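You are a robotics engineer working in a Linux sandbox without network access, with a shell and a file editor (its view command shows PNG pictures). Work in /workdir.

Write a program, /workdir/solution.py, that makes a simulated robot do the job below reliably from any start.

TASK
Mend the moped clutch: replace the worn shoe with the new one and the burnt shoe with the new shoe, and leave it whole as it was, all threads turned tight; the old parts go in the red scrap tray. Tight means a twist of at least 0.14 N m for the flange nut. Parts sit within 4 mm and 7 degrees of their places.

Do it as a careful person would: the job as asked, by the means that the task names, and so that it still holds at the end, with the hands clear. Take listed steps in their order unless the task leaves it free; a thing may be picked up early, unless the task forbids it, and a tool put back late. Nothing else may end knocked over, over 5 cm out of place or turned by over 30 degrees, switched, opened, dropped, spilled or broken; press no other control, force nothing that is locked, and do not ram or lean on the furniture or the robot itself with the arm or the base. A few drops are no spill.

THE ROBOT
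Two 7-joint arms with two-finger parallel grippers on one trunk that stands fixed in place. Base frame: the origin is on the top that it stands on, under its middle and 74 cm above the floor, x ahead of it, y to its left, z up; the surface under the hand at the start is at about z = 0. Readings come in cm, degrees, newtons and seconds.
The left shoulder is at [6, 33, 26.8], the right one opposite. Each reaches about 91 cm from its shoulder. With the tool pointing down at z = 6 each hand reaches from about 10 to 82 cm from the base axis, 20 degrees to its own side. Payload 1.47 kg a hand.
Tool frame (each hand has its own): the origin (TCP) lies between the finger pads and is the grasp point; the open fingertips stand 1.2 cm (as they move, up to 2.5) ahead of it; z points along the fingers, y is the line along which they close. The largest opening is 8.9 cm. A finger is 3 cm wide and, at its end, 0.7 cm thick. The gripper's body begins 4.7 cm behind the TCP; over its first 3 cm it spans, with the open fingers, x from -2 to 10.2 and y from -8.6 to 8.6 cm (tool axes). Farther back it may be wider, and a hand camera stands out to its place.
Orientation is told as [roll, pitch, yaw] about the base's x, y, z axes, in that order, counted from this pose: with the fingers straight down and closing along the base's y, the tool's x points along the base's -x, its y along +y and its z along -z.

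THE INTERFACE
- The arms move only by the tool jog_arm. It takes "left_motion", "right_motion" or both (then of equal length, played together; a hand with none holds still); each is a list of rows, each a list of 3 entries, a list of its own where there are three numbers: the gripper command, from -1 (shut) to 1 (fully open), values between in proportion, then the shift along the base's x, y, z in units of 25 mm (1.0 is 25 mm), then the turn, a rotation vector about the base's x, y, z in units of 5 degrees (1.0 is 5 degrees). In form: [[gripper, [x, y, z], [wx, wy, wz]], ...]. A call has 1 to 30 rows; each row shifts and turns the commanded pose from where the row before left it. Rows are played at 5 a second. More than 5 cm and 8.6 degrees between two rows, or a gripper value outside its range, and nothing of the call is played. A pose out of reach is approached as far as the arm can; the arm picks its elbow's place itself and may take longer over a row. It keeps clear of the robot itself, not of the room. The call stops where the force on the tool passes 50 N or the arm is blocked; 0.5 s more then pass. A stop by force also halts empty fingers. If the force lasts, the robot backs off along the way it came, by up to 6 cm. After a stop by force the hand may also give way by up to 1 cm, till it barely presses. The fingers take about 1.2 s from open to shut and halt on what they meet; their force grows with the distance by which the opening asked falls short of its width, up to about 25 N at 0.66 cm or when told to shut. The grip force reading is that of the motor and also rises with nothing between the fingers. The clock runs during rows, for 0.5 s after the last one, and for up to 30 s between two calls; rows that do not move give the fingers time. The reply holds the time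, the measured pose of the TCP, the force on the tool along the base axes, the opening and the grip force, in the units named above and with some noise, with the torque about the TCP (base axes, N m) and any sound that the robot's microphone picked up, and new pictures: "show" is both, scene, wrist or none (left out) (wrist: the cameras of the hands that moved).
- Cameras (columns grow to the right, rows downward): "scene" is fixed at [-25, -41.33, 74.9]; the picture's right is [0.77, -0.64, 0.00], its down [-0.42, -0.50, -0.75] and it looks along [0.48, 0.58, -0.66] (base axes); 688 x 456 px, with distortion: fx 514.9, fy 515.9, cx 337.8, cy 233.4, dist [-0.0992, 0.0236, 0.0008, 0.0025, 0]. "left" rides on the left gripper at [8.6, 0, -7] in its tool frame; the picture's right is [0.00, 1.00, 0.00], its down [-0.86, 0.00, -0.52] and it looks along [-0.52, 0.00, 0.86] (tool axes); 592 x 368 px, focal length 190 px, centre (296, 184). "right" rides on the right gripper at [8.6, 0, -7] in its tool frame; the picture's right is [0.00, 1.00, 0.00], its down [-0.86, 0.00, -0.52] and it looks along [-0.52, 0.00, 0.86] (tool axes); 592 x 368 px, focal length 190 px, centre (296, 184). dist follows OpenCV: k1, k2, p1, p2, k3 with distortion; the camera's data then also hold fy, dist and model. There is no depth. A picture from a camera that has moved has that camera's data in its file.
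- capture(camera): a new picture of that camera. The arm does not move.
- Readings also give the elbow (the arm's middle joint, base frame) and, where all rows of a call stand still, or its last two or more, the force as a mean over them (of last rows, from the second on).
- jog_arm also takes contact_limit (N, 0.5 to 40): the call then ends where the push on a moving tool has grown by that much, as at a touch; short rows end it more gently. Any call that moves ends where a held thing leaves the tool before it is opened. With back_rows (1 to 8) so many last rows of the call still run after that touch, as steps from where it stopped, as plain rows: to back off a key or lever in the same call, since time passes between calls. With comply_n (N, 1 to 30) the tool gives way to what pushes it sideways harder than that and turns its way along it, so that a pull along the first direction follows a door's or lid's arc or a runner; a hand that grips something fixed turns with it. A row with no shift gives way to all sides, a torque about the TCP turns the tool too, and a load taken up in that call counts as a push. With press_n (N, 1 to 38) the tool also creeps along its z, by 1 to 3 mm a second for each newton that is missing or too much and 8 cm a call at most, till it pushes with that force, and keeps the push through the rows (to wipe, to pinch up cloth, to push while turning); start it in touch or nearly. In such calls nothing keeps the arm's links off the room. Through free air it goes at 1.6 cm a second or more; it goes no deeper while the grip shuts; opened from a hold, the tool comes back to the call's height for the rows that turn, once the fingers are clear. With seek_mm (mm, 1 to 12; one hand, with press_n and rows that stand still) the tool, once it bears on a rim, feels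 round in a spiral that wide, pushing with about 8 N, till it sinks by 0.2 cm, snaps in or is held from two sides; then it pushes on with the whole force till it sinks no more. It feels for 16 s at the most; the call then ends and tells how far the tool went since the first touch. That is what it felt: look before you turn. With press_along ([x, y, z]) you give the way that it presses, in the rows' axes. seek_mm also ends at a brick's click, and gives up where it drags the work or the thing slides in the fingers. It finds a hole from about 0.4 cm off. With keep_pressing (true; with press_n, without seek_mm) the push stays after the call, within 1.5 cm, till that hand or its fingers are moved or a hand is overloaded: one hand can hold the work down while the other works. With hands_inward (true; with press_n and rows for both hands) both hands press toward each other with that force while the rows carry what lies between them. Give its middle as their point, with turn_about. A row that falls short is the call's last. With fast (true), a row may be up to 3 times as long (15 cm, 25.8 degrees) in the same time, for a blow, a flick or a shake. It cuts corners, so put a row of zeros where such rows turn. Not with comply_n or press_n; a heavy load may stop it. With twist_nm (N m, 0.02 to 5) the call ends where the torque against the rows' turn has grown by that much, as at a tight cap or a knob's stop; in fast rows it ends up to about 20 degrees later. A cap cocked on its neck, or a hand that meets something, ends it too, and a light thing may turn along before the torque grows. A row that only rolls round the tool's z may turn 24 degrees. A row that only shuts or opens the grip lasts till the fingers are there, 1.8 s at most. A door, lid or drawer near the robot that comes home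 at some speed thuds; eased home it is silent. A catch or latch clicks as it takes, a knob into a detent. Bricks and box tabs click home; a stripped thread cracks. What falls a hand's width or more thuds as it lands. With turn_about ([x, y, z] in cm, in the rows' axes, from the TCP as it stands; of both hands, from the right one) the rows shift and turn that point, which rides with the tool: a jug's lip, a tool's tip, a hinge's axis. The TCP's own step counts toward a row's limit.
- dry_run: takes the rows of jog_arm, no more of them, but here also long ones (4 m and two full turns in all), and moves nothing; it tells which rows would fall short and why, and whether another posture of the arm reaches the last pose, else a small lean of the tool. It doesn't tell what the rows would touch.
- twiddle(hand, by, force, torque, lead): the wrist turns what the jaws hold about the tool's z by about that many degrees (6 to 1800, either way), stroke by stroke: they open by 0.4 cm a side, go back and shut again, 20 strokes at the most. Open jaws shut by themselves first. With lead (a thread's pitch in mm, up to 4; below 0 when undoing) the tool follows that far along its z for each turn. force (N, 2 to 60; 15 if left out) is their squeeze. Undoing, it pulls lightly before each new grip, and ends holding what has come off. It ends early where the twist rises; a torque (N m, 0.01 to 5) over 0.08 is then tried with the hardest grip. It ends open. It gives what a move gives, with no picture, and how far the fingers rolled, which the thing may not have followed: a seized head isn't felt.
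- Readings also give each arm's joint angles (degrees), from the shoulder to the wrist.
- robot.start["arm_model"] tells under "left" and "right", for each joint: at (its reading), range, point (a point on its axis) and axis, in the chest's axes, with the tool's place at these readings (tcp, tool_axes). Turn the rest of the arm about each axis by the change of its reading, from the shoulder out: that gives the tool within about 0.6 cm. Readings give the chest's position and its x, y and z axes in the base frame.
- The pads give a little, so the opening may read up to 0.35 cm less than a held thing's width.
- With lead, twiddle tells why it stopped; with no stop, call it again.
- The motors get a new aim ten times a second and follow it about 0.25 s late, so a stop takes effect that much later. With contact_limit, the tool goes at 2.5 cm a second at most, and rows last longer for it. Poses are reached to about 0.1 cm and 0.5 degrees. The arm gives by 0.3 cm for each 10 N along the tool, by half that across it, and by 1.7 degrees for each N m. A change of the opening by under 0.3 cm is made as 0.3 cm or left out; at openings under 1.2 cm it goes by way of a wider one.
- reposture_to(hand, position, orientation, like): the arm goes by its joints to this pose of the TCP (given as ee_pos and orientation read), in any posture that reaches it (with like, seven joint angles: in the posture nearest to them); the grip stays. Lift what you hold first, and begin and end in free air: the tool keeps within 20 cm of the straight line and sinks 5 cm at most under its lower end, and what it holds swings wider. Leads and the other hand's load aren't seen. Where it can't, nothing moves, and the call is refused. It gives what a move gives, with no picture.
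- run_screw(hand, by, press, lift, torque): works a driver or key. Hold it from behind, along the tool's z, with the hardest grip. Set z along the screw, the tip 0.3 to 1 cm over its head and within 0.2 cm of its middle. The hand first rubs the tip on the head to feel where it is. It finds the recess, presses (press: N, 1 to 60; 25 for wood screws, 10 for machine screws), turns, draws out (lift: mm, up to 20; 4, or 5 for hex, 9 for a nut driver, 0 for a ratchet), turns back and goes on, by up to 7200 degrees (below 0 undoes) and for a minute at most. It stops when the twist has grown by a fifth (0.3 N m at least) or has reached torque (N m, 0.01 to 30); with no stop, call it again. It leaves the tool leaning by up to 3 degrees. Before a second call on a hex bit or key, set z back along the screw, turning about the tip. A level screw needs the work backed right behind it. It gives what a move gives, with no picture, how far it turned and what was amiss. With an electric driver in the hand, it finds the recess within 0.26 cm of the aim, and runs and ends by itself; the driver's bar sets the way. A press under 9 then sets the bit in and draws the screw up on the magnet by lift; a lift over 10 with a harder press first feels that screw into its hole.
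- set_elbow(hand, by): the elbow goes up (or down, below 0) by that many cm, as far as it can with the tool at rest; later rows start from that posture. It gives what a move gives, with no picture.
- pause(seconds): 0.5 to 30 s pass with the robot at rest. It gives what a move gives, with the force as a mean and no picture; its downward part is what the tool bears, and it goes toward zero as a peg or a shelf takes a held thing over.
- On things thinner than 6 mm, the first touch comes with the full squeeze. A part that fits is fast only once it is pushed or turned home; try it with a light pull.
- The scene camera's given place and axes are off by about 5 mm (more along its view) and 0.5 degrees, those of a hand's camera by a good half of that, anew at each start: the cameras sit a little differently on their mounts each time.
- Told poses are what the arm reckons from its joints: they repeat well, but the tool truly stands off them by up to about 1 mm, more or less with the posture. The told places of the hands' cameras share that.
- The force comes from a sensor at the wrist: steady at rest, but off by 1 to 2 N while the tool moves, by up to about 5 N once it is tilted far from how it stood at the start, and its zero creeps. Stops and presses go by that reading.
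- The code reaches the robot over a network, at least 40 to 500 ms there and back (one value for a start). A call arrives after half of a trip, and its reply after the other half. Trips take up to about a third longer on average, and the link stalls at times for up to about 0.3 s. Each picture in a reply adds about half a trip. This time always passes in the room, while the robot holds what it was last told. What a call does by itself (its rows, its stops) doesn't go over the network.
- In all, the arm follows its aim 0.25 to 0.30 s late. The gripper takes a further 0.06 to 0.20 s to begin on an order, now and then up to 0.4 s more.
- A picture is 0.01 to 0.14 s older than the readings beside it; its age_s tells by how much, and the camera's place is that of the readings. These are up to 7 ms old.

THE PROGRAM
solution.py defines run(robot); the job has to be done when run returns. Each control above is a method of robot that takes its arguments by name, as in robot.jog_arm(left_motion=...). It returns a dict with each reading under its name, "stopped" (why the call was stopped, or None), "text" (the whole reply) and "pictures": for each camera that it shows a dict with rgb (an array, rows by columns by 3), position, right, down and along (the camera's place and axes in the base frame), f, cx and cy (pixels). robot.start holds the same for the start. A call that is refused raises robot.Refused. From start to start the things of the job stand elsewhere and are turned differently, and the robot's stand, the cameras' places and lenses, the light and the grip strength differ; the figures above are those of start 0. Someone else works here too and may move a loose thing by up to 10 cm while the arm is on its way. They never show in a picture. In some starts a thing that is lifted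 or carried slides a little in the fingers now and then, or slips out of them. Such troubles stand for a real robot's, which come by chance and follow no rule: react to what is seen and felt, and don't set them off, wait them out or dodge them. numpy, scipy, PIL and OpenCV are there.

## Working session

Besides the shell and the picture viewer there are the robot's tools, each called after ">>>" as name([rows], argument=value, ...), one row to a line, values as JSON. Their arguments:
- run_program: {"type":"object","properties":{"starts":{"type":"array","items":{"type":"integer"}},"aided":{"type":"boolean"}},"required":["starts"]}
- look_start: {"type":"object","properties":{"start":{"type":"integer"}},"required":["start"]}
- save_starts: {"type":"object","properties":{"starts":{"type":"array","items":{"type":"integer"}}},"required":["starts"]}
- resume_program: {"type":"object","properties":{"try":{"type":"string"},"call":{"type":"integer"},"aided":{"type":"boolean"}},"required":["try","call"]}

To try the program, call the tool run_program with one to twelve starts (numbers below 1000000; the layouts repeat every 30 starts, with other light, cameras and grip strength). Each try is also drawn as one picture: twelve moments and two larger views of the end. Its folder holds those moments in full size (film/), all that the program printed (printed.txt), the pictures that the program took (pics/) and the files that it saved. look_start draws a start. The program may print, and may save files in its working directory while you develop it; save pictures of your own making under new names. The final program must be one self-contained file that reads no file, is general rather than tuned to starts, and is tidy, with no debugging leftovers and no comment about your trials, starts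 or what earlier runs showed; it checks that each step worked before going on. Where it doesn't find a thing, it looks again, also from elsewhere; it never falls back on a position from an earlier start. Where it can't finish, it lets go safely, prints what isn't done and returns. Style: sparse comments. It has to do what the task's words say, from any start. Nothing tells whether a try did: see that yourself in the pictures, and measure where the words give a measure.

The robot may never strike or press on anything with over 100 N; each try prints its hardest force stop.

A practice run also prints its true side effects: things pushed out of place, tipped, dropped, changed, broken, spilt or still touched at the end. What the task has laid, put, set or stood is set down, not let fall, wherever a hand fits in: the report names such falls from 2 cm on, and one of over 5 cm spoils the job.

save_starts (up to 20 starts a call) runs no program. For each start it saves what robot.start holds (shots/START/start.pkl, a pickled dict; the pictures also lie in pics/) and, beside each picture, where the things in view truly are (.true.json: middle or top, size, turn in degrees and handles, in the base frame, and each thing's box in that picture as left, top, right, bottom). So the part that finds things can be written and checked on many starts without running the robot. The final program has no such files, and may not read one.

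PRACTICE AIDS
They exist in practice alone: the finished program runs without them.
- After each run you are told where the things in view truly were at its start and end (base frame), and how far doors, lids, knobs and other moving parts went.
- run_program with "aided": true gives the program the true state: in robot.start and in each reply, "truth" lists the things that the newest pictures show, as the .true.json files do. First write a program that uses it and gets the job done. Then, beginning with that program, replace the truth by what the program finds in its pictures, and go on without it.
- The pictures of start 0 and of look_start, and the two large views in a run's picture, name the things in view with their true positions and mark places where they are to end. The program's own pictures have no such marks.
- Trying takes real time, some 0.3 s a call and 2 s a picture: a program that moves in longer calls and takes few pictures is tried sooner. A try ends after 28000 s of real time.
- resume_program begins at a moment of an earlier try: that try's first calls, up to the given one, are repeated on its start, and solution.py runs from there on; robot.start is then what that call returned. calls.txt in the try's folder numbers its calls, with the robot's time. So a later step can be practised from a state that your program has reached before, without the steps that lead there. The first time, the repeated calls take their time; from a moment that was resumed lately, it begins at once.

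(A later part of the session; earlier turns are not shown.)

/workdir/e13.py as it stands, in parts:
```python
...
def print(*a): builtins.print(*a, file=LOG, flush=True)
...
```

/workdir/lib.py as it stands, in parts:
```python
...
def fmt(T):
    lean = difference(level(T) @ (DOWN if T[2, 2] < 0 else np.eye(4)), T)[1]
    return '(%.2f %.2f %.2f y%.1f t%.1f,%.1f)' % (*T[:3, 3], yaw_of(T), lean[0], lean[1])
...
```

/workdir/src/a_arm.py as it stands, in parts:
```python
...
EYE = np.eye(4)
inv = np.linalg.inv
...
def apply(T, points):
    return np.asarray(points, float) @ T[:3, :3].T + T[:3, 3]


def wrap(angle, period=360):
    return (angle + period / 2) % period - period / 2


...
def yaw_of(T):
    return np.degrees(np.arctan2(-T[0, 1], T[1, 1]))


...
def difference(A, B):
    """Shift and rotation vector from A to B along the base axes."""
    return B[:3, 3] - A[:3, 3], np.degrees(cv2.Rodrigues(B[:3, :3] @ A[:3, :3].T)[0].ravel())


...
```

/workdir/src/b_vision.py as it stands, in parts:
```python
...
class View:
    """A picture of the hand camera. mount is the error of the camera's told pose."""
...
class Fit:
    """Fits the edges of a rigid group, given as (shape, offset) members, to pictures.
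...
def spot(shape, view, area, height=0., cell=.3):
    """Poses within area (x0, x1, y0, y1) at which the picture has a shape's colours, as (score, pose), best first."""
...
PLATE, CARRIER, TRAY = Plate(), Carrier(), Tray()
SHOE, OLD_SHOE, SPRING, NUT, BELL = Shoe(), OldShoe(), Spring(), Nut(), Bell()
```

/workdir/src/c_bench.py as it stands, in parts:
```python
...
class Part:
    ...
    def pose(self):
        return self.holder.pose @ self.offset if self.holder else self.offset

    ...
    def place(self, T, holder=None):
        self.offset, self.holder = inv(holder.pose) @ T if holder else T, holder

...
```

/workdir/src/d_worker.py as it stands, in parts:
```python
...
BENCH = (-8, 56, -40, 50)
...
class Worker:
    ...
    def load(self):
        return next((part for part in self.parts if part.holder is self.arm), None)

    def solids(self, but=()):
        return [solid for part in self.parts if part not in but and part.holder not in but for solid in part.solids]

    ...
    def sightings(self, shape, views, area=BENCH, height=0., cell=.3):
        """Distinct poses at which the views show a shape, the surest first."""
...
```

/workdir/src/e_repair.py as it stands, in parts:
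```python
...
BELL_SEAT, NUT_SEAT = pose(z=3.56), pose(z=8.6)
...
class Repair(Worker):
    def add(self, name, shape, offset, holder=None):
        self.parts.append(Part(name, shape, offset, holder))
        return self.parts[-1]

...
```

```bash
cd /workdir && cat src/a_arm.py src/c_bench.py
```

```text
"""Replaces both shoes of the moped clutch with the left arm, guided by its hand camera.

Lengths are in cm, angles in degrees, and poses are 4 x 4 matrices in the base frame.
"""
import itertools
from contextlib import suppress
from functools import cached_property, partial

import cv2
import numpy as np
from scipy.ndimage import gaussian_filter1d
from scipy.sparse import csgraph, csr_matrix
from scipy.spatial import ConvexHull
from scipy.spatial.distance import cdist
from scipy.spatial.transform import Rotation


class Mishap(Exception):
    """A step did not work out."""


class FellShort(Mishap):
    """The arm could not follow its path."""


class Dropped(Mishap):
    """The held part has left the fingers."""


# ---------------------------------------------------------------- poses

DOWN = np.diag([-1., 1., -1., 1.])
EYE = np.eye(4)
inv = np.linalg.inv
norm = np.linalg.norm


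def spin(vector):
    T = np.eye(4)
    T[:3, :3] = cv2.Rodrigues(np.radians(np.array(vector, float)))[0]
    return T


def pose(x=0., y=0., z=0., yaw=0.):
    T = spin([0, 0, yaw])
    T[:3, 3] = x, y, z
    return T


def tool(x, y, z, yaw, pitch=0.):
    return pose(x, y, z, yaw) @ spin([0, pitch, 0]) @ DOWN


def nudge(six):
    return pose(*six[:3]) @ spin(six[3:])


def raised(T, by):
    return pose(z=by) @ T


def at_height(T, z):
    return raised(T, z - T[2, 3])


def apply(T, points):
    return np.asarray(points, float) @ T[:3, :3].T + T[:3, 3]


def wrap(angle, period=360):
    return (angle + period / 2) % period - period / 2


def polar(radius, angle, z=0.):
    a = np.radians(angle)
    return np.stack(np.broadcast_arrays(radius * np.cos(a), radius * np.sin(a), z), -1)


def yaw_of(T):
    return np.degrees(np.arctan2(-T[0, 1], T[1, 1]))


def tilt_of(T):
    return np.degrees(np.arccos(np.clip(T[2, 2], -1, 1)))


def level(T):
    return pose(*T[:3, 3], yaw_of(T))


def apart(A, B):
    return norm(A[:2, 3] - B[:2, 3])


def difference(A, B):
    """Shift and rotation vector from A to B along the base axes."""
    return B[:3, 3] - A[:3, 3], np.degrees(cv2.Rodrigues(B[:3, :3] @ A[:3, :3].T)[0].ravel())


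def line(A, B, step=2.5, turn=8.):
    shift, rotation = difference(A, B)
    n = int(max(1, np.ceil(norm(shift) / step), np.ceil(norm(rotation) / turn)))
    return [pose(*(A[:3, 3] + shift * k / n)) @ spin(rotation * k / n) @ pose(*-A[:3, 3]) @ A
            for k in range(1, n + 1)]


def angles_of(T):
    R = T @ DOWN
    return np.degrees([np.arctan2(R[2, 1], R[2, 2]), -np.arcsin(R[2, 0]), np.arctan2(R[1, 0], R[0, 0])])


# ---------------------------------------------------------------- the arm

OPEN = 8.9
WRIST = pose(z=-25)


def fingertip(width):
    return np.interp(width, [0, 2, 4, 6, OPEN], [2.48, 2.52, 2.45, 2.11, 1.25])


def finger_points(width, side):
    tip = fingertip(width)
    profile = [(0, tip), (.7, tip), (1.4, tip - 1), (2.1, -2.3), (3.1, -3.3), (4.2, -4.6), (0, -4.6)]
    return np.array([(x, side * (width / 2 + y), z) for x in (-1.4, -.5, .5, 1.4) for y, z in profile])


def hand_points(width):
    """Points on the underside of the gripper, its camera and the wrist, in the tool frame."""
    body = [(x, y, -4.7) for x in np.linspace(-2, 10.2, 9) for y in np.linspace(-3, 3, 5)]
    wrist = [polar(5.2, np.arange(0, 360, 20), z) for z in (-9, -14, -19, -24, -29)]
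    return np.vstack([finger_points(width, 1), finger_points(width, -1), body, [(10.5, -3, -9), (10.5, 3, -9)], *wrist])


class Arm:
    def __init__(self, robot, hand):
        self.robot, self.hand, self.reply = robot, hand, robot.start
        model = self.reply['arm_model'][hand]
        self.shoulder = (np.array(model['point'][0]) @ self.reply['chest axes'] + self.reply['chest position'])[:2]
        self.sense = np.sign(model['axis'][0][2])
        self.aim, self.opening, self.held_width = self.pose, self.width, 0

    def reading(self, name):
        return np.array(self.reply[f'{self.hand}_{name}'], float)

    @property
    def pose(self):
        roll, pitch, yaw = self.reading('orientation')
        return pose(*self.reading('ee_pos'), yaw) @ spin([0, pitch, 0]) @ spin([roll, 0, 0]) @ DOWN

    @property
    def z(self):
        return self.reading('ee_pos')[2]

    @property
    def width(self):
        return float(self.reading('width'))

    # ---- postures

    def bearing(self, T):
        """Distance and direction from the shoulder."""
        x, y = T[:2, 3] - self.shoulder
        return np.hypot(x, y), np.degrees(np.arctan2(y, x))

    def roll(self, T):
        """The last joint's angle at T with the elbow upright."""
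        return wrap(yaw_of(T) - self.bearing(T @ WRIST)[1] - 180)

    def over(self, T, z, roll=0, nearest=0):
        """The tool pointing down at height z over T, but no nearer to the shoulder than nearest."""
        reach, bearing = self.bearing(T)
        return tool(*self.shoulder + polar(max(reach, nearest), bearing)[:2], z, bearing + 180 + roll)

    def strain(self, T):
        """Grows as the wrist gets too near or far, straightens or bends sideways, and as the last joint nears its end."""
        wrist = T @ WRIST
        reach, bearing = self.bearing(wrist)
        forearm = pose(yaw=bearing) @ spin([0, 24 - 1.85 * wrist[2, 3], 0])
        outward, sideways, _ = T[:3, 2] @ forearm[:3, :3]
        return (1.2 * max(0, 22 - reach, reach - 67) ** 2 + 1200 * max(0, outward + .33) ** 2 + 15 * sideways ** 2
                + (self.roll(T) / 105) ** 6)

    @property
    def wrist_flipped(self):
        return self.reading('joint angles')[5] < 0

    @property
    def swivel(self):
        """How far the arm is from its posture with the elbow upright."""
        joints = self.reading('joint angles')
        return max(abs(joints[2]), abs(joints[4]) - 60, 180 * self.wrist_flipped)

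    # ---- moves

    def call(self, name, **arguments):
        """Runs a control and returns why it stopped, or ''."""
        self.reply = getattr(self.robot, name)(**arguments)
        stopped = self.reply['stopped'] or ''
        shift, rotation = difference(self.aim, self.pose)
        if stopped or norm(shift) > .3 or norm(rotation) > 1.5:
            self.aim = self.pose
        else:  # moving the aim part of the way to the reading works off a steady error without hunting
            self.aim = pose(*(self.aim[:3, 3] + .5 * shift)) @ spin(.4 * rotation) @ pose(*-self.aim[:3, 3]) @ self.aim
        if self.held_width and (self.width < min(.25, self.held_width / 2) or 'left the tool' in stopped):
            self.held_width = 0
            raise Dropped('a part slipped out of the fingers')
        return stopped

    def rows(self, path):
        command = float(np.clip(2 * self.opening / OPEN - 1, -1, 1))
        steps = [difference(A, B) for A, B in zip([self.aim] + path, path)]
        return {self.hand + '_motion': [[command, (shift / 2.5).tolist(), (turn / 5).tolist()] for shift, turn in steps]}

    def play(self, path, **options):
        rows, self.aim = self.rows(path), path[-1]
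        return self.call('jog_arm', **rows, **options)

    def follow(self, path, **options):
        """Plays a list of poses; True if a touch ended it."""
        catch_ups = 2
        while path:
            part, path = path[:30], path[30:]
            stopped = self.play(part, **options)
            if stopped and 'left the tool' not in stopped:
                if 'contact_limit' in options:
                    return True
                raise Mishap(f'the arm was stopped ({stopped})')
            gaps = [max(norm(shift), norm(rotation) / 4) for shift, rotation in (difference(self.pose, T) for T in part)]
            if gaps[-1] > 1 and (stopped or not options):
                note('   lag', gaps[-1], fmt(self.pose), self.reading('joint angles').round())
                k, catch_ups = int(np.argmin(gaps)), catch_ups - 1
                if catch_ups < 0 or gaps[k] > 6:
                    raise FellShort('the arm did not get to its place')
                path = line(self.aim, part[k], .7, 3) + part[k + 1:] + path
        return False

    def reaches(self, path):
        try:
            reply = self.robot.dry_run(**self.rows(path[::-1][::int(np.ceil(len(path) / 30))][::-1]))
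        except self.robot.Refused:
            return False
        return 'fall short' not in reply['text']

    def go(self, goal, step=2.5):
        self.follow(line(self.aim, goal, step))

    def settle(self, goal, within=.04, limit=10):
        for _ in range(5):
            shift, rotation = difference(self.pose, goal)
            if norm(shift[:2]) < within and abs(shift[2]) < .15 and norm(rotation) < .5:
                break
            if self.follow(line(self.aim, goal, .5, 3), contact_limit=limit):
                break

    def lower(self, goal, limit=3., step=.25):
        """Goes to goal, slowly at the end; True if it touched something on the way."""
        path = line(self.aim, goal, step)
        slow = min(len(path) - 1, 3)
        if slow:
            path = path[:-slow] + line(path[-slow - 1], goal, .1)
        return self.follow(path, contact_limit=limit)

    def grip(self, opening):
        self.opening, self.held_width = opening, 0
        self.follow([self.aim] * 2)
        return self.width

    def reposture(self, goal, most=180):
        """Goes to goal and brings the elbow upright, in stages of at most that angle so that the hand keeps its place."""
        reach, bearing = self.bearing(goal @ WRIST)
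        joints, upright = [0, 1, 2, 4, 6], [self.sense * bearing, 2 * reach - goal[2, 3] - 72, 0, 0, self.roll(goal)]
        for stages in range(1 if self.wrist_flipped else int(self.swivel / 25) + 1, 0, -1):
            if self.swivel > most * stages:
                raise FellShort('the elbow does not come upright')
            like = self.reading('joint angles')
            like[5] = abs(like[5])
            like[joints] += (upright - like[joints]) / stages
            self.aim = goal
            try:
                self.call('reposture_to', hand=self.hand, position=goal[:3, 3].tolist(),
                          orientation=angles_of(goal).tolist(), like=like.tolist())
                note('   reposture', like.round(), self.reading('joint angles').round(), self.reply['stopped'])
            except self.robot.Refused as reason:
                self.aim = self.pose
                if stages == 1:
                    raise FellShort(f'the {self.hand} arm could not change its posture ({reason})')

    # ---- ways, given as reach, bearing, the tool's turn against the bearing, its lean and its height

    def unfold(self, T):
        reach, bearing = self.bearing(T)
        last_joint = wrap(self.roll(T) + self.reading('joint angles')[6] - self.roll(self.pose))
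        turn = last_joint + 180 + wrap(yaw_of(T) - bearing - last_joint - 180)
        return np.array([reach, bearing, turn, *difference(DOWN, inv(level(T)) @ T)[1], T[2, 3]])

    def fold(self, way):
        """The poses along a way."""
        T = np.tile(EYE, (len(way), 1, 1))
        yaws = Rotation.from_rotvec(np.outer(way[:, 1] + way[:, 2], [0, 0, 1]), degrees=True)
        T[:, :3, :3] = (yaws * Rotation.from_rotvec(way[:, 3:6], degrees=True)).as_matrix()
        T[:, :3, 3] = polar(way[:, 0], way[:, 1], way[:, 6]) + [*self.shoulder, 0]
        return T @ DOWN

    @staticmethod
    def spans(A, B):
        """Level distance and angle between stations of a way."""
        change = B - A
        return (np.hypot(change[..., 0], np.radians(change[..., 1]) * (A + B)[..., 0] / 2),
                abs(change[..., 1] + change[..., 2]) + norm(change[..., 3:6], axis=-1))

    def pace(self, way, step, turn=8.):
        """A way in even stages of at most that step (one, or one for each leg) and turn."""
        distance, angle = self.spans(way[:-1], way[1:])
        times = np.r_[0, np.maximum(np.hypot(distance, np.diff(way[:, 6])) / step, angle / turn).cumsum()]
        stages = np.linspace(0, times[-1], int(times[-1]) + 2)
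        return np.transpose([np.interp(stages, times, column) for column in way.T])

    def sweep(self, goal, step):
        return list(self.fold(self.pace(np.array([self.unfold(self.aim), self.unfold(goal)]), step))[1:])


# ---------------------------------------------------------------- the bench

class Part:
    """A thing and where it is: on the bench, or riding on a holder (the clutch, the tray or the arm)."""

    def __init__(self, name, shape, offset, holder=None):
        self.name, self.shape, self.offset, self.holder = name, shape, offset, holder
        self.seat, self.grip, self.missed_at = offset, None, []

    @property
    def pose(self):
        return self.holder.pose @ self.offset if self.holder else self.offset

    @property
    def solids(self):
        T = self.pose
        return [apply(T, solid) for solid in self.shape.solids]

    @property
    def upright(self):
        """Whether it lies the right way up on the bare mat."""
        return not self.holder and self.offset[2, 3] < .2 and tilt_of(self.offset) < 3

    def place(self, T, holder=None):
        self.offset, self.holder = inv(holder.pose) @ T if holder else T, holder

    def lay(self, T, was):
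        """Places it upright at T, in the one of its like-looking turns that is nearest to how it was."""
        self.place(pose(*T[:3, 3], yaw_of(was) + wrap(yaw_of(T) - yaw_of(was), self.shape.period)))


ROBOT = [prism(ring(5.6), 0, 5), prism(oblong(10, 2.8) - [3, 0, 0], 0, 10.5), prism(ring(3, centre=(-2, -2, 0)), 0, 40),
         *[prism(ring(radius, centre=(6, y, 0)), 0, top) for y in (33, -33) for radius, top in ((6.6, 2), (5, 40))]]


class Floor:
    """Heights over the bench. What is neither bare mat nor a known solid counts as a steep hill."""
    cell, corner, cells = .5, np.array([-25., -60., 0]), (220, 270)
    margins = [0, .5, 1, 1.5, 2, 3, 4]

    def __init__(self, views, solids):
        grid = np.dstack([*np.indices(self.cells) * self.cell, np.zeros(self.cells)]) + self.corner
        bare = np.max([view.sample(view.colours['mat'], grid) for view in views], 0) > .5
        known = cv2.dilate(self.stamped(np.zeros(self.cells, np.float32), solids), self.disc(2)) > 0
        unknown = cv2.morphologyEx((~bare & ~known).astype(np.uint8), cv2.MORPH_OPEN, self.disc(1))
        self.hills = 3 * self.cell * cv2.distanceTransform(unknown, cv2.DIST_L2, 5)
        self.update(solids)

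    def disc(self, radius):
        return cv2.getStructuringElement(cv2.MORPH_ELLIPSE, (2 * round(radius / self.cell) + 1,) * 2)

    def index(self, points):
        cells = np.round((points[..., :2] - self.corner[:2]) / self.cell).astype(np.int32)
        return np.clip(cells, 0, np.array(self.cells, np.int32) - 1)

    def stamped(self, heights, solids):
        for solid in solids + ROBOT:
            layer = np.zeros_like(heights)
            cv2.fillConvexPoly(layer, cv2.convexHull(self.index(solid)[:, ::-1].copy()), float(solid[:, 2].max()))
            heights = np.maximum(heights, layer)
        return heights

    def update(self, solids):
        heights = self.stamped(self.hills, solids)
        self.layers = np.array([cv2.dilate(heights, self.disc(margin)) for margin in self.margins])

    def hill(self, points):
        cells = self.index(points)
        return self.hills[cells[..., 0], cells[..., 1]]

    def unknown(self, view):
        """Mask of the pixels that look at a hill."""
        return np.any([self.hill(view.ground(z)) > z for z in (0, 2, 4, 6, 9)], 0)

    def under(self, points, margin):
        """The greatest height near each point; margin counts through the margins."""
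        cells = self.index(points)
        return self.layers[margin, cells[..., 0], cells[..., 1]]

    def room(self, points):
        """How far points stay sideways from anything higher, up to 4 cm; -1 if they meet something."""
        clear = (self.under(points, slice(None)) < points[:, 2] + .1).all(1)
        return self.margins[clear.sum() - 1] if clear[0] else -1

    def crowding(self, points, shift):
        """Grows with what points would meet while they shift, and with what stands round them at the end."""
        met = sum(np.clip(self.under(points + shift * part, 0) - points[:, 2], 0, 1).mean() for part in (.25, .5, .75, 1))
        return 5 * met + np.clip(self.under(points + shift, slice(None)) - points[:, 2], 0, 1).mean()

    def lift(self, poses, points, from_end, lowest):
        """How far each pose has to rise for its points to pass over everything, more closely near a way's ends."""
        moved = points @ poses[:, :3, :3].transpose(0, 2, 1) + poses[:, None, :3, 3]
        care = np.minimum(from_end, 3)[:, None]
        ground = self.under(moved, care.astype(int)) + 1 + .2 * care
        return (np.maximum(ground, np.minimum(lowest, 4 * from_end[:, None])) - moved[..., 2]).max(1)


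class Route:
    """Ways from where the arm is to a goal. With a load they keep low and over bare mat, where a fall does no harm."""

    def __init__(self, arm, floor, load, goal):
        self.arm, self.floor, self.load = arm, floor, load
        self.ends = np.array([arm.unfold(arm.aim), arm.unfold(goal)])
        points = [hand_points(arm.width), finger_points(arm.opening or 1, 1), finger_points(arm.opening or 1, -1)]
        self.points = np.vstack(points + ([apply(load.offset, load.shape.points)] if load else []))

    def from_end(self, way):
        return np.min([distance + angle / 8 for distance, angle in (Arm.spans(way, end) for end in self.ends)], 0)

    def heights(self, way):
        """The least height of the tool at each station."""
        return way[:, 6] + self.floor.lift(self.arm.fold(way), self.points, self.from_end(way), 3.3 if self.load else 5.5)

    def detour(self):
        """The best way through a lattice of reaches, bearings and stages of the wrist's turn."""
        stages = np.linspace(*self.ends, 2 + int(norm(np.diff(self.ends[:, 2:6], axis=0)) / 15))
        reaches = np.union1d(self.ends[:, 0], np.arange(20, 70, 2))
        bearings = np.union1d(self.ends[:, 1], np.arange(-120, 40, 3))
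        lattice = np.tile(stages[:, None, None], (1, len(reaches), len(bearings), 1))
        lattice[..., 0], lattice[..., 1] = reaches[:, None], bearings
        shape, stations = lattice.shape[:3], lattice.reshape(-1, 7)
        heights = np.concatenate([self.heights(layer.reshape(-1, 7)) for layer in lattice])
        excess = heights - heights.min() if self.load else .15 * np.maximum(heights - self.ends[:, 6].max(), 0)
        toll = 1 + excess + .4 * excess ** 2 + .5 * np.maximum(23 - stations[:, 0], 0)
        numbers = np.pad(np.arange(len(stations)).reshape(shape), 1, constant_values=-1)
        onward = np.array([np.roll(numbers, move, (0, 1, 2))[1:-1, 1:-1, 1:-1].ravel()
                           for move in itertools.product((0, -1), (-1, 0, 1), (-1, 0, 1)) if any(move)])
        here, there = np.nonzero(onward >= 0)[1], onward[onward >= 0]
        distance, angle = Arm.spans(stations[here], stations[there])
        cost = (np.hypot(distance, angle / 4) + .5 * abs(heights[here] - heights[there])) * (toll[here] + toll[there])
        first, last = (np.ravel_multi_index((stage, reaches.searchsorted(end[0]), bearings.searchsorted(end[1])), shape)
                       for stage, end in zip((0, shape[0] - 1), self.ends))
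        _, before = csgraph.dijkstra(csr_matrix((cost + 1e-6, (here, there)), (len(stations),) * 2), indices=first,
                                     return_predecessors=True)
        chain = [last]
        while chain[0] != first:
            chain.insert(0, before[chain[0]])
        return stations[chain]

    def path(self, way):
        """Poses along a way, with its corners rounded, at heights that clear everything."""
        way = self.arm.pace(way, .6, 3)
        way[1:-1] = gaussian_filter1d(way, 1.2, 0, mode='nearest')[1:-1]
        heights = np.maximum(self.heights(way), 0 if self.load else np.linspace(*self.ends[:, 6], len(way)))
        heights[[0, -1]] = self.ends[:, 6]
        rows = np.arange(len(way))
        way[:, 6] = (heights - .8 * np.maximum(abs(rows - rows[:, None]) - 1, 0)).max(1)
        way = np.vstack([self.ends[0], way, self.ends[1]])
        steps = np.minimum(1.2 + .5 * self.from_end(way[1:]), 2.5 if self.load else 4)
        return list(self.arm.fold(self.arm.pace(way, steps))[1:])

    def paths(self):
        yield self.path(self.detour())
        yield self.path(self.ends)
```

```bash
cd /workdir && cat src/dev.py src/f_run.py; ls runs/044_start125 runs/044_start131 runs/044_start132; ls runs/044_start125/pics | head -80
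```

```text
import builtins, pickle, base64, traceback, time, zlib
LOG = open('log.txt', 'w')
CALLS = [0]
CLOCK = [0.]
TRUTH = {}
def fmt(T):
    lean = difference(level(T) @ (DOWN if T[2, 2] < 0 else np.eye(4)), T)[1]
    return '(%.2f %.2f %.2f y%.1f t%.1f,%.1f)' % (*T[:3, 3], yaw_of(T), lean[0], lean[1])
def note(*a):
    out, a = [], list(a)
    while a:
        x = a.pop(0)
        if isinstance(x, Fit):
            T = a.pop(0); s, r = difference(T, x.pose)
            if T[2, 2] < 0: s, r = T[:3, :3].T @ s, T[:3, :3].T @ r
            x = '%s n%d %.2f d%s r%s' % ('ok' if x.good else 'BAD', x.count, x.share, s.round(2), r.round(1))
        elif isinstance(x, np.ndarray): x = x.round(2)
        elif isinstance(x, float): x = round(x, 2)
        elif isinstance(x, str): x = x.replace('\n', ' | ')
        out.append(x)
    builtins.print('[%d %.0f]' % (CALLS[0], CLOCK[0]), *out, file=LOG, flush=True)
class Spy:
    def __init__(self, robot): self.r = robot; self.start = robot.start; self.Refused = robot.Refused
    def __getattr__(self, name):
        def call(**k):
            CALLS[0] += 1
            job = JOB[0]
            if name == 'jog_arm' and SLIP and job.load and job.arm.held_width and 'contact_limit' not in k and len(k['left_motion']) > 7 and SLIPS.get(id(job.load), 0) < SLIP[0] and RNG.random() < SLIP[1]:
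                n = RNG.integers(1, min(len(k['left_motion']), SLIP[2])); SLIPS[id(job.load)] = SLIPS.get(id(job.load), 0) + 1
                rows = k['left_motion'][:n + 3]
                for row in rows[n:]: row[0] = min(1., 2 * (job.arm.width + .8) / OPEN - 1)
                self.r.jog_arm(left_motion=rows); k = dict(left_motion=[[-1, [0, 0, 0], [0, 0, 0]]] * 2); CALLS[0] += 1
                note('INJECT', job.load.name, int(n))
            reply = getattr(self.r, name)(**k)
            CLOCK[0] = reply.get('t', CLOCK[0])
            if name == 'capture' and k['camera'] == 'left':
                arm = JOB[0].arm
                pickle.dump((reply['pictures']['left'], arm.pose, arm.width, JOB[0].camera_error, [(p.name, type(p.shape).__name__, p.pose, getattr(p.holder, 'name', 'arm' if p.holder else None)) for p in JOB[0].parts], reply.get('truth')), open('c%03d.pkl' % CALLS[0], 'wb'))
                TRUTH['t'] = reply.get('truth')
            if name == 'dry_run' and 'fall short' in reply['text']: note('   short:', reply['text'].split('(row')[1][:70].replace('\n', ' '))
            if name == 'jog_arm' and reply['stopped'] and 'contact_limit' not in k: note('   STOP', reply['stopped'][:70], reply['left_ee_pos'], reply['left_width'])
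            if name != 'capture' and name != 'dry_run' and 'sound' in reply['text'].lower(): note('   SOUND', [l for l in reply['text'].split('\n') if 'sound' in l.lower()])
            return reply
        return call
_examine = Worker.examine
def examine(self, part, views, reach):
    pickle.dump(dict(views=[(v.rgb.astype(np.uint8), v.camera, v.focal, v.centre, v.fingers) for v in views], reach=reach, k=self.parts.index(part), hills=self.floor.hills.astype(np.float16), truth=TRUTH.get('t'),
                     parts=[(p.name, type(p.shape).__name__, p.pose) for p in self.parts]), open('e%03d.pkl' % CALLS[0], 'wb'))
    T, ok = _examine(self, part, views, reach)
    mid = apply(T, (part.shape.points.min(0) + part.shape.points.max(0)) / 2)
    true = [t for t in TRUTH.get('t') or [] if part.name in t['name'] and 'centre' in t]
    true = min(true, key=lambda t: norm(mid - t['centre'])) if true else None
    note('   found', part.name, ok, mid, 'yaw %.0f tilt %.0f' % (yaw_of(T), tilt_of(T)), 'TRUE', true and (true['centre'], true['yaw'], true.get('tilt')))
    return T, ok
Worker.examine = examine
JOB = [None]
SLIP, SLIPS, RNG = None, {}, np.random.default_rng()
SHAPES = dict(CARRIER=CARRIER, PLATE=PLATE, TRAY=TRAY, SHOE=SHOE, OLD_SHOE=OLD_SHOE, SPRING=SPRING, NUT=NUT, BELL=BELL)
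def save(job, k):
    P = job.parts
    def ref(v):
        if isinstance(v, Part): return ('part', P.index(v))
        if isinstance(v, list) and v and isinstance(v[0], Part): return ('parts', [P.index(p) for p in v])
        return ('plain', v)
    d = dict(step=k, calls=CALLS[0], start={n: job.robot.start[n] for n in ('arm_model', 'chest position', 'chest axes')},
             arm={n: v for n, v in vars(job.arm).items() if n in ('aim', 'opening', 'held_width')},
             hills=job.floor.hills.astype(np.float16),
             parts=[(p.name, [n for n, s in SHAPES.items() if s is p.shape][0], p.offset, p.seat,
                     None if p.grip is None else p.shape.grips.index(p.grip),
                     'arm' if p.holder is job.arm else P.index(p.holder) if p.holder else None) for p in P],
             rest={n: ref(v) for n, v in vars(job).items() if n not in ('robot', 'arm', 'parts', 'floor', 'views', 'held_by', 'chance')})
    open('state%02d.txt' % k, 'w').write('%d\n%s' % (CALLS[0], base64.b64encode(zlib.compress(pickle.dumps(d))).decode()))
def restore(robot, text):
    d = pickle.loads(zlib.decompress(base64.b64decode(text)))
    CALLS[0] = d['calls']
    robot.start = {**robot.pause(seconds=.5), **d['start']}
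    job = Repair(robot); vars(job.arm).update(d['arm'])
    for name, shape, offset, seat, grip, _ in d['parts']:
        p = job.add(name, SHAPES[shape], offset); p.seat = seat; p.grip = None if grip is None else p.shape.grips[grip]
    for p, row in zip(job.parts, d['parts']): p.holder = job.arm if row[5] == 'arm' else None if row[5] is None else job.parts[row[5]]
    for n, (kind, v) in d['rest'].items(): setattr(job, n, job.parts[v] if kind == 'part' else [job.parts[i] for i in v] if kind == 'parts' else v)
    job.camera_error = getattr(job, 'mount', job.camera_error)
    job.floor = Floor.__new__(Floor); job.floor.hills = d['hills'].astype(np.float32); job.floor.update(job.solids())
    return job, d['step'] + 1
def run(robot):
    robot = Spy(robot); t0 = time.time()
    job, first = restore(robot, STATE) if STATE else (Repair(robot), 0)
    JOB[0] = job
    try:
        for k, (name, step) in enumerate(job.steps()):
            if first <= k <= LAST:
                note('=====', k, name, 'real %.0f' % (time.time() - t0))
                job.persist(step); save(job, k)
        job.withdraw(); note('END', 'real %.0f' % (time.time() - t0)); print('END')
    except Exception as e:
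        note('FAILED', repr(e), [(f.name, f.lineno) for f in traceback.extract_tb(e.__traceback__)]); print('FAILED', repr(e))


def run(robot):
    repair = Repair(robot)
    steps = repair.steps()
    for name, step in steps:
        try:
            repair.persist(step)
        except (Mishap, robot.Refused) as reason:
            rest = [later for later, _ in steps] if repair.floor else ['the whole repair']
            print(f'Stopped because {reason}. Not done: {"; ".join([name] + rest)}.')
            break
    else:
        print('The clutch has both new shoes, its nut is tight, and the old shoes are in the tray.')
    with suppress(Mishap, robot.Refused):
        repair.withdraw()
runs/044_start125:
calls.txt
film
film.png
pics
printed.txt
solution.py

runs/044_start131:
calls.txt
film
film.png
pics
printed.txt
solution.py

runs/044_start132:
calls.txt
film
film.png
pics
printed.txt
solution.py
000_left.json
000_left.png
000_right.json
000_right.png
000_scene.json
000_scene.png
009_left.json
009_left.png
013_left.json
013_left.png
017_left.json
017_left.png
020_left.json
020_left.png
023_left.json
023_left.png
027_left.json
027_left.png
036_left.json
036_left.png
039_left.json
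039_left.png
043_left.json
043_left.png
046_left.json
046_left.png
070_left.json
070_left.png
073_left.json
073_left.png
077_left.json
077_left.png
080_left.json
080_left.png
083_left.json
083_left.png
087_left.json
087_left.png
094_left.json
094_left.png
098_left.json
098_left.png
```

```bash
cd /workdir && cat runs/044_start131/calls.txt | cut -c1-200 | tail -50; ls runs/044_start131/pics; cat mont.py; cat lib.py | head -60
```

```text
2 4.7 s reposture_to
3 6.0 s reposture_to
4 7.3 s jog_arm
5 8.8 s reposture_to
6 9.1 s dry_run
7 10.2 s jog_arm
8 10.5 s capture
9 11.1 s dry_run
10 13.9 s jog_arm
11 14.2 s capture
12 14.8 s dry_run
13 21.8 s jog_arm
14 22.1 s capture
15 22.7 s dry_run
16 25.3 s jog_arm
17 25.6 s capture
18 26.2 s dry_run
19 28.2 s jog_arm
20 28.6 s capture
21 34.9 s dry_run
22 39.5 s jog_arm
23 39.9 s capture
24 40.5 s dry_run
25 43.8 s jog_arm
26 44.2 s capture
27 44.8 s dry_run
28 48.1 s jog_arm
29 48.4 s capture
30 49.0 s dry_run
31 50.0 s jog_arm
32 51.5 s reposture_to
33 52.9 s reposture_to
34 53.4 s dry_run
35 56.6 s jog_arm
36 57.0 s capture
37 58.6 s jog_arm
38 59.3 s dry_run
39 66.2 s jog_arm
40 67.9 s jog_arm
41 68.2 s capture
42 68.9 s dry_run
43 72.1 s jog_arm
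44 72.5 s capture
45 73.2 s dry_run
46 76.4 s jog_arm
47 76.8 s capture
48 77.4 s dry_run
49 80.7 s jog_arm
50 81.0 s capture
51 83.0 s jog_arm
000_left.json
000_left.png
000_right.json
000_right.png
000_scene.json
000_scene.png
009_left.json
009_left.png
013_left.json
013_left.png
017_left.json
017_left.png
020_left.json
020_left.png
024_left.json
024_left.png
028_left.json
028_left.png
032_left.json
032_left.png
036_left.json
036_left.png
044_left.json
044_left.png
051_left.json
051_left.png
055_left.json
055_left.png
058_left.json
058_left.png
062_left.json
062_left.png
import sys,pickle,cv2,numpy as np
def load(f):
    if f.endswith('.pkl'): return pickle.load(open(f,'rb'))[0]['rgb'][...,::-1]
    return cv2.imread(f)
def mont(files,out,sc=1.0,cols=2,flip=False,crop=None):
    ims=[load(f) for f in files]
    if crop: ims=[i[crop[1]:crop[3],crop[0]:crop[2]] for i in ims]
    if flip: ims=[i[::-1,::-1] for i in ims]
    ims=[cv2.resize(np.ascontiguousarray(i),None,fx=sc,fy=sc,interpolation=cv2.INTER_CUBIC) for i in ims]
    H=max(i.shape[0] for i in ims);W=max(i.shape[1] for i in ims)
    rows=(len(ims)+cols-1)//cols
    m=np.zeros((rows*H,cols*W,3),np.uint8)
    for k,i in enumerate(ims):
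        m[k//cols*H:k//cols*H+i.shape[0],k%cols*W:k%cols*W+i.shape[1]]=i
        cv2.putText(m,files[k].split('/')[-1].rsplit('.',1)[0],(k%cols*W+4,k//cols*H+14),0,0.5,(0,255,255),1)
    cv2.imwrite(out,m)
if __name__=='__main__':
    import argparse
    a=argparse.ArgumentParser();a.add_argument('f',nargs='+');a.add_argument('-o',default='/workdir/v/m.png');a.add_argument('-s',type=float,default=1);a.add_argument('-c',type=int,default=2);a.add_argument('--flip',action='store_true');a.add_argument('--crop',type=int,nargs=4)
    a=a.parse_args();mont(a.f,a.o,a.s,a.c,a.flip,a.crop)
import pickle,glob,sys,time,json
for f in ['a_arm','b_vision','c_bench','d_worker','e_repair']: exec(open(f'/workdir/src/{f}.py').read())
def note(*a): pass
def fmt(T):
    lean = difference(level(T) @ (DOWN if T[2, 2] < 0 else np.eye(4)), T)[1]
    return '(%.2f %.2f %.2f y%.1f t%.1f,%.1f)' % (*T[:3, 3], yaw_of(T), lean[0], lean[1])
SH={type(s).__name__:s for s in (CARRIER,PLATE,TRAY,SHOE,OLD_SHOE,SPRING,NUT,BELL)}
```

View /workdir/runs/044_start131/film.png

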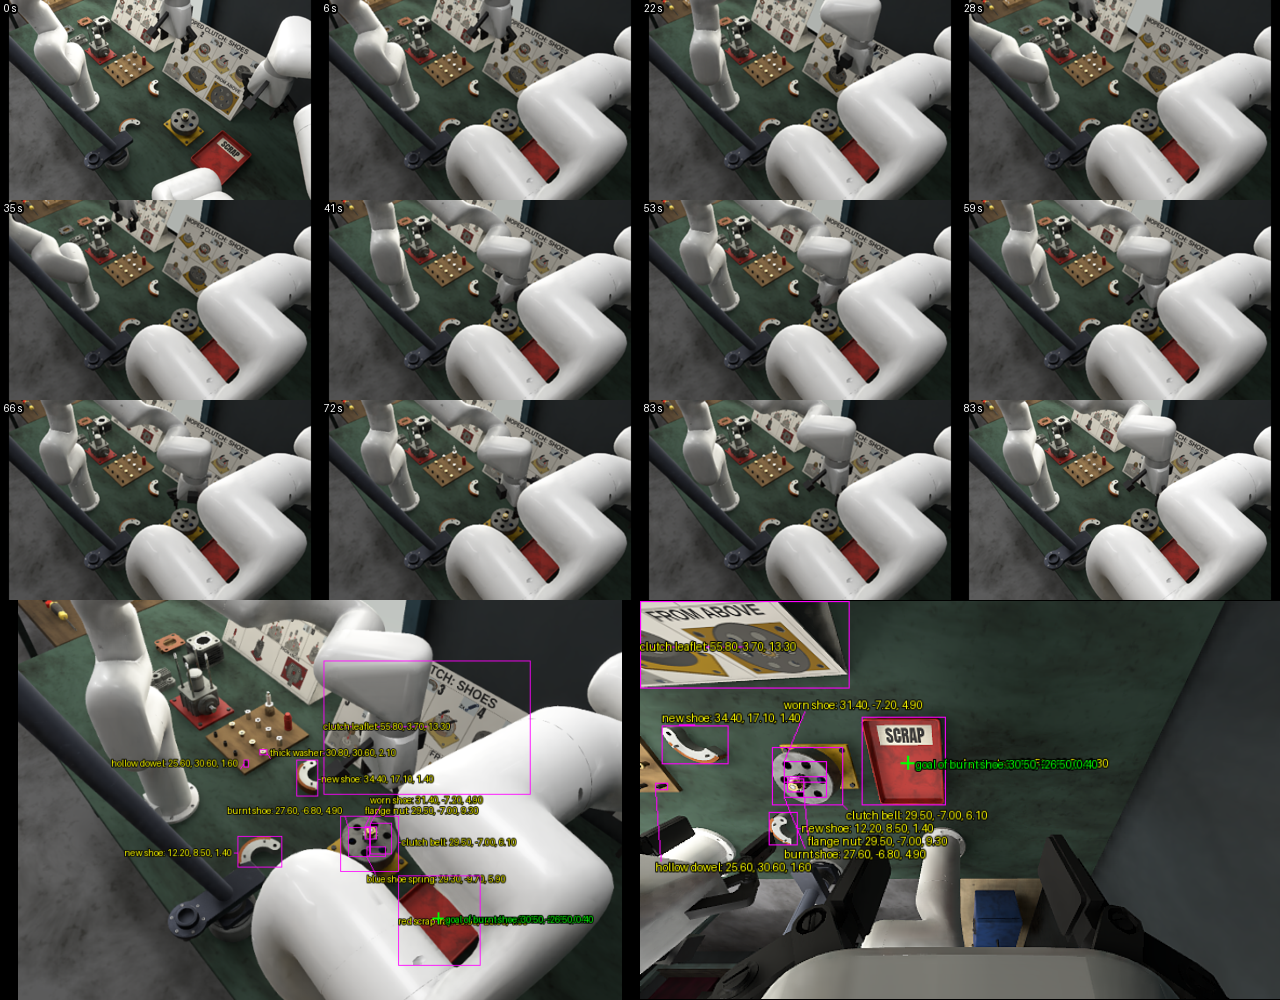

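```bash
cd /workdir && python mont.py runs/044_start131/pics/{028,032,036,044,051,055,058,062}_left.png -o v/m.png; cat runs/044_start131/pics/028_left.json
```

```text
{"position": [32.02, 0.05, 23.94], "right": [0.9649, -0.2626, 0.0025], "down": [-0.2258, -0.8246, 0.5187], "along": [-0.1342, -0.501, -0.855], "f": 189.6, "cx": 296.0, "cy": 184.0, "age_s": 0.046}
```

View /workdir/v/m.png

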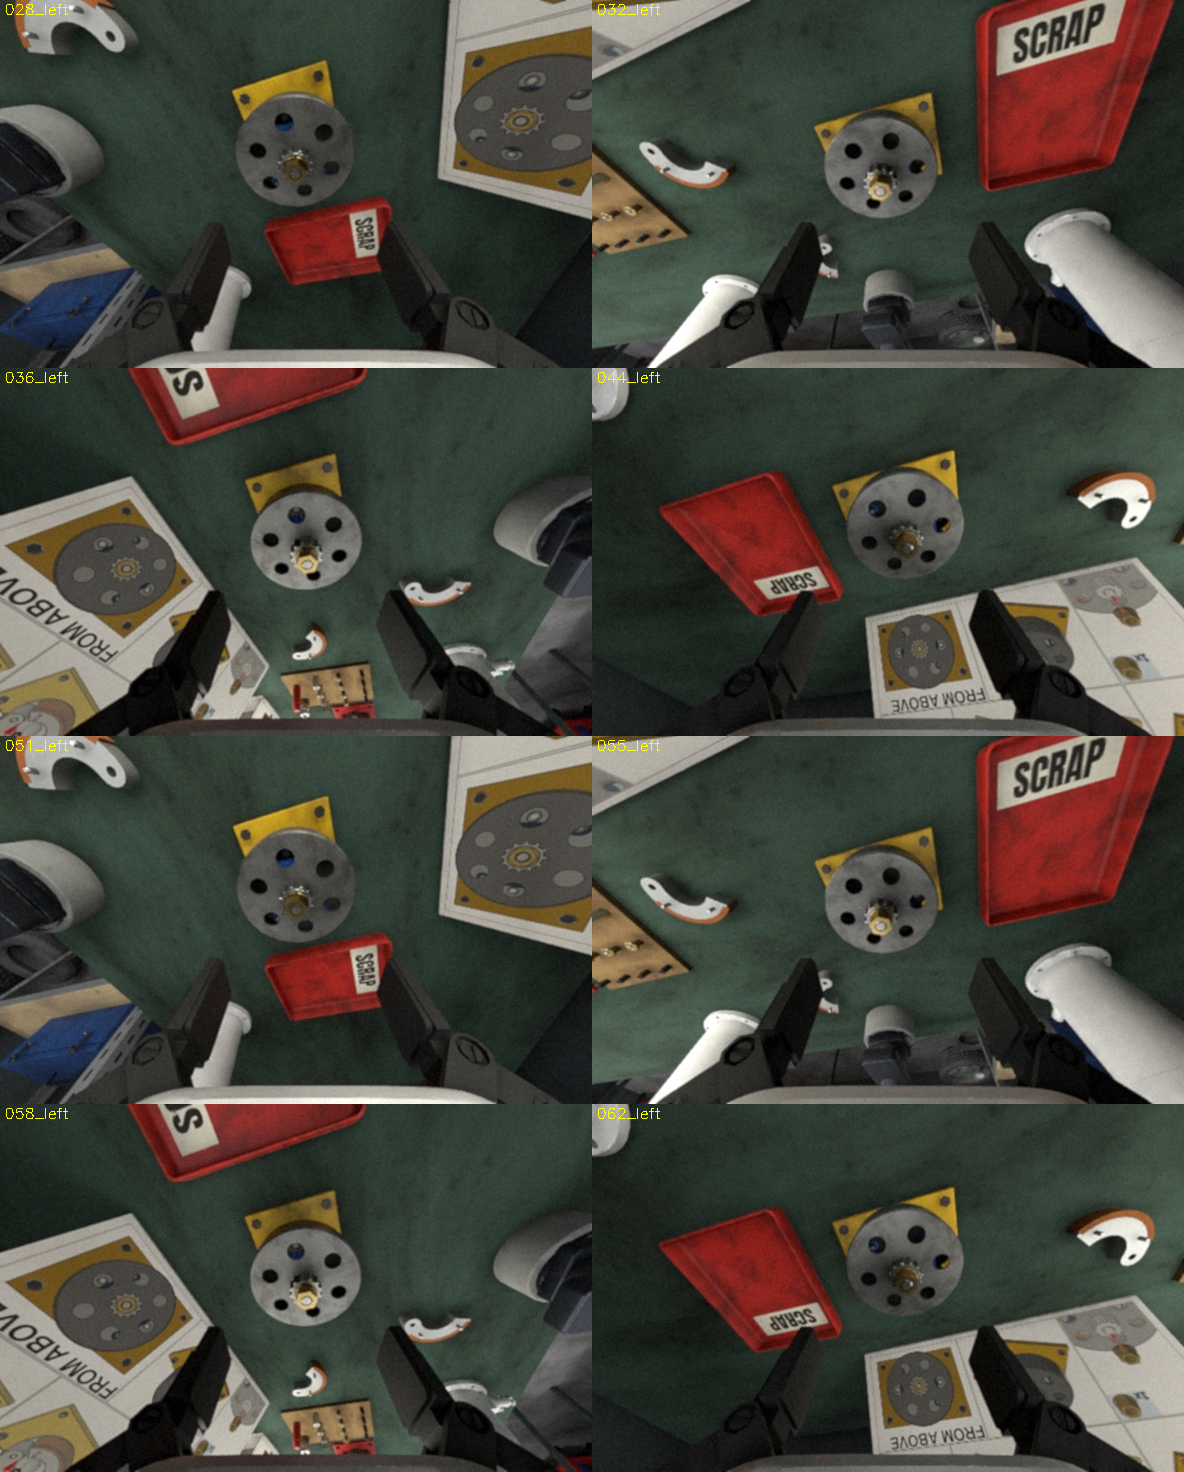

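```bash
cd /workdir && cat > t30.py <<'EOF'
exec(open('/workdir/lib.py').read())
import re
def picture(f):
    d=json.load(open(f[:-4]+'.json')); d['rgb']=cv2.imread(f)[...,::-1].copy(); return d
def hand_of(p):
    C=pose(*p['position']); C[:3,:3]=np.transpose([p['right'],p['down'],p['along']])
    M=pose(8.6,0,-7); M[:3,:3]=np.transpose([[0,1,0],[-.855,0,-.519],[-.519,0,.855]])
    return C@inv(M)
def view_of(f,mount=EYE,width=8.87):
    p=picture(f); return View(p,mount,hand_of(p),width)
def calib(run,verbose=True):
    fs=sorted(glob.glob(f'/workdir/runs/{run}/pics/*_left.png'))[1:]
    vs=[view_of(f) for f in fs[:14]]
    ov=[v for v in vs if v.camera[2,3]>30][:5]; cl=[v for v in vs if 23<v.camera[2,3]<25][:4]
    w=Repair.__new__(Repair); w.parts=[]
    plates=w.sightings(PLATE,ov,cell=.4)
    w.plate=w.add('clutch',PLATE,pose(*plates[0][:3,3],wrap(yaw_of(plates[0]),180)))
    w.add('bell',BELL,BELL_SEAT,w.plate); w.add('nut',NUT,NUT_SEAT,w.plate); w.add('carrier',CARRIER,EYE,w.plate)
    members=[(PLATE,EYE),(BELL,BELL_SEAT),(NUT,NUT_SEAT)]
    fit=Fit(members,cl,w.plate.pose,(1,1,0,0,0,3),w.solids(),(10,8,6,4,2.5,1.5,1.5),(.3,)*6)
    if verbose: print(run,len(cl),fmt(w.plate.pose),fmt(fit.pose),fit.count,round(fit.share,3),fit.mount[:3,3].round(2),difference(EYE,fit.mount)[1].round(2))
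    return w,cl,fit,members
if __name__=='__main__':
    for r in sys.argv[1:]: calib(r)
EOF
python t30.py $(cd runs; ls -d 044*)
```

```text
044_start121 4 (28.86 3.34 0.00 y-0.4 t0.0,0.0) (29.33 3.13 0.00 y-0.3 t0.0,0.0) 1189 0.922 [-0.2  0.2  0.2] [-0.26 -0.05 -0.02]
044_start122 4 (19.50 3.40 0.00 y0.3 t0.0,0.0) (19.48 3.11 0.00 y-0.0 t0.0,0.0) 1196 0.948 [ 0.17  0.11 -0.46] [0.12 0.12 0.09]
044_start124 4 (24.08 8.01 0.00 y-0.1 t0.0,0.0) (24.49 7.94 0.00 y0.0 t0.0,0.0) 1207 0.952 [-0.1  -0.08 -0.38] [0.24 0.19 0.08]
044_start125 4 (24.45 3.10 0.00 y-0.2 t0.0,0.0) (24.51 3.11 0.00 y0.1 t0.0,0.0) 1222 0.953 [ 0.05  0.05 -0.11] [ 0.1  -0.09 -0.13]
044_start126 4 (30.05 8.08 0.00 y0.1 t0.0,0.0) (29.56 8.21 0.00 y0.4 t0.0,0.0) 1228 0.948 [0.01 0.2  0.51] [-0.28 -0.11 -0.06]
044_start129 4 (24.44 7.76 0.00 y-0.4 t0.0,0.0) (24.58 7.90 0.00 y-0.2 t0.0,0.0) 1217 0.943 [-0.01 -0.06  0.22] [ 0.15 -0.2  -0.01]
044_start131 4 (29.64 -8.12 0.00 y0.2 t0.0,0.0) (29.56 -7.65 0.00 y0.2 t0.0,0.0) 560 0.442 [ 0.1  -0.22  0.28] [ 0.05 -0.03 -0.04]
044_start132 4 (25.00 -2.06 0.00 y0.3 t0.0,0.0) (24.52 -1.88 0.00 y0.3 t0.0,0.0) 1214 0.934 [-0.03  0.34  0.32] [ 0.01 -0.08  0.03]
044_start133 4 (24.79 7.97 0.00 y0.1 t0.0,0.0) (24.52 7.96 0.00 y0.0 t0.0,0.0) 1224 0.953 [ 0.1   0.29 -0.06] [-0.01 -0.19 -0.12]
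044_start135 4 (19.38 -2.10 0.00 y0.0 t0.0,0.0) (19.59 -1.98 0.00 y-0.2 t0.0,0.0) 1196 0.94 [-0.09  0.11 -0.  ] [0.   0.17 0.12]
044_start136 4 (24.44 -1.82 0.00 y0.0 t0.0,0.0) (24.42 -2.13 0.00 y-0.2 t0.0,0.0) 1196 0.936 [0.24 0.06 0.54] [ 0.12 -0.01  0.09]
044_start137 4 (19.42 2.83 0.00 y-0.1 t0.0,0.0) (19.54 3.07 0.00 y-0.0 t0.0,0.0) 1229 0.942 [-0.06  0.06  0.22] [ 0.14 -0.2   0.01]
```

```bash
cd /workdir && cat > t31.py <<'EOF'
exec(open('/workdir/t30.py').read().split("if __name__")[0])
run=sys.argv[1]
fs=sorted(glob.glob(f'/workdir/runs/{run}/pics/*_left.png'))[1:]
vs=[view_of(f) for f in fs[:14]]
ov=[v for v in vs if v.camera[2,3]>30][:5]; cl=[v for v in vs if 23<v.camera[2,3]<25][:4]
for name,views in (('over',ov),('close',cl)):
  for view in views:
    for score,T in spot(PLATE,view,BENCH,0.,.4):
        hiding=[apply(T,s) for s in PLATE.solids+PLATE.covers]
        fit=Fit([(PLATE,EYE)],[view],T,(.5,.5,0,0,0,6),hiding,(4,3,2,1.5))
        print(name,view.camera[:3,3].round(),round(score,2),fmt(T),fmt(fit.pose),fit.count,round(fit.share,2),fit.good)
w,cl,fit,members=calib(run)
best=Fit(members,cl,pose(29.5,-7),(1,1,0,0,0,3),w.solids(),(10,8,6,4,2.5,1.5,1.5),(.3,)*6)
print(fmt(best.pose),best.share,best.mount[:3,3].round(2),difference(EYE,best.mount)[1].round(2))
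for reaches in ((10,8,6,4,2.5,1.5,1.5),(16,13,10,8,6,4,2.5,1.5,1.5)):
  for dy in (-1.5,-1,-.5,0,.5,1,1.5):
    row=[]
    for dx in (-1.5,-1,-.5,0,.5,1,1.5):
        w.plate.place(pose(dx,dy)@best.pose)
        f=Fit(members,cl,w.plate.pose,(1,1,0,0,0,3),w.solids(),reaches,(.3,)*6); row.append('%.2f'%f.share)
    print(dy,*row)
  print()
EOF
time python t31.py 044_start131
```

```text
over [20. -6. 40.] 0.67 (29.60 -6.40 0.00 y-0.0 t0.0,0.0) (29.74 -6.47 0.00 y0.1 t0.0,0.0) 108 0.98 True
over [ 45. -10.  36.] 0.67 (29.60 -7.60 0.00 y6.0 t0.0,0.0) (29.53 -7.60 0.00 y0.5 t0.0,0.0) 104 0.99 True
over [45. 12. 36.] 0.75 (29.20 -7.60 0.00 y-0.0 t0.0,0.0) (29.56 -7.86 0.00 y0.5 t0.0,0.0) 122 0.97 True
over [42. 34. 36.] 0.71 (29.60 -7.60 0.00 y6.0 t0.0,0.0) (29.64 -8.12 0.00 y0.2 t0.0,0.0) 100 1.0 True
over [42. 34. 36.] 0.63 (28.00 -2.80 0.00 y84.0 t0.0,0.0) (27.94 -3.16 0.00 y86.7 t0.0,0.0) 29 0.22 False
close [32.  0. 24.] 0.6 (30.40 -6.80 0.00 y-0.0 t0.0,0.0) (29.90 -6.97 0.00 y-2.0 t0.0,0.0) 27 0.61 False
close [ 38. -10.  24.] 0.57 (29.60 -7.60 0.00 y6.0 t0.0,0.0) (29.66 -7.55 0.00 y2.0 t0.0,0.0) 54 0.58 False
close [ 28. -17.  24.] 0.58 (30.40 -6.00 0.00 y162.0 t0.0,0.0) (30.31 -6.05 0.00 y162.4 t0.0,0.0) 23 0.28 False
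close [21. -6. 24.] 0.61 (28.80 -6.80 0.00 y174.0 t0.0,0.0) (28.84 -6.95 0.00 y172.8 t0.0,0.0) 28 0.42 False
044_start131 4 (29.64 -8.12 0.00 y0.2 t0.0,0.0) (29.56 -7.65 0.00 y0.2 t0.0,0.0) 560 0.442 [ 0.1  -0.22  0.28] [ 0.05 -0.03 -0.04]
(29.55 -7.05 0.00 y0.1 t0.0,0.0) 0.8946528332003192 [-0.46 -0.1   0.34] [ 0.02 -0.1   0.03]
-1.5 0.23 0.25 0.26 0.28 0.27 0.26 0.26
-1 0.24 0.29 0.40 0.45 0.43 0.29 0.27
-0.5 0.27 0.44 0.90 0.91 0.90 0.40 0.30
0 0.29 0.47 0.91 0.92 0.90 0.41 0.27
0.5 0.29 0.46 0.90 0.91 0.91 0.45 0.30
1 0.30 0.45 0.47 0.44 0.42 0.44 0.26
1.5 0.26 0.31 0.31 0.29 0.27 0.27 0.26

-1.5 0.25 0.28 0.41 0.35 0.39 0.34 0.28
-1 0.43 0.44 0.89 0.89 0.89 0.42 0.43
-0.5 0.87 0.89 0.90 0.91 0.90 0.89 0.31
0 0.87 0.89 0.91 0.92 0.90 0.89 0.34
0.5 0.46 0.89 0.91 0.91 0.91 0.89 0.43
1 0.46 0.45 0.89 0.90 0.90 0.89 0.40
1.5 0.30 0.44 0.42 0.36 0.31 0.42 0.28

real	0m16.611s
user	0m16.347s
sys	0m0.332s
```

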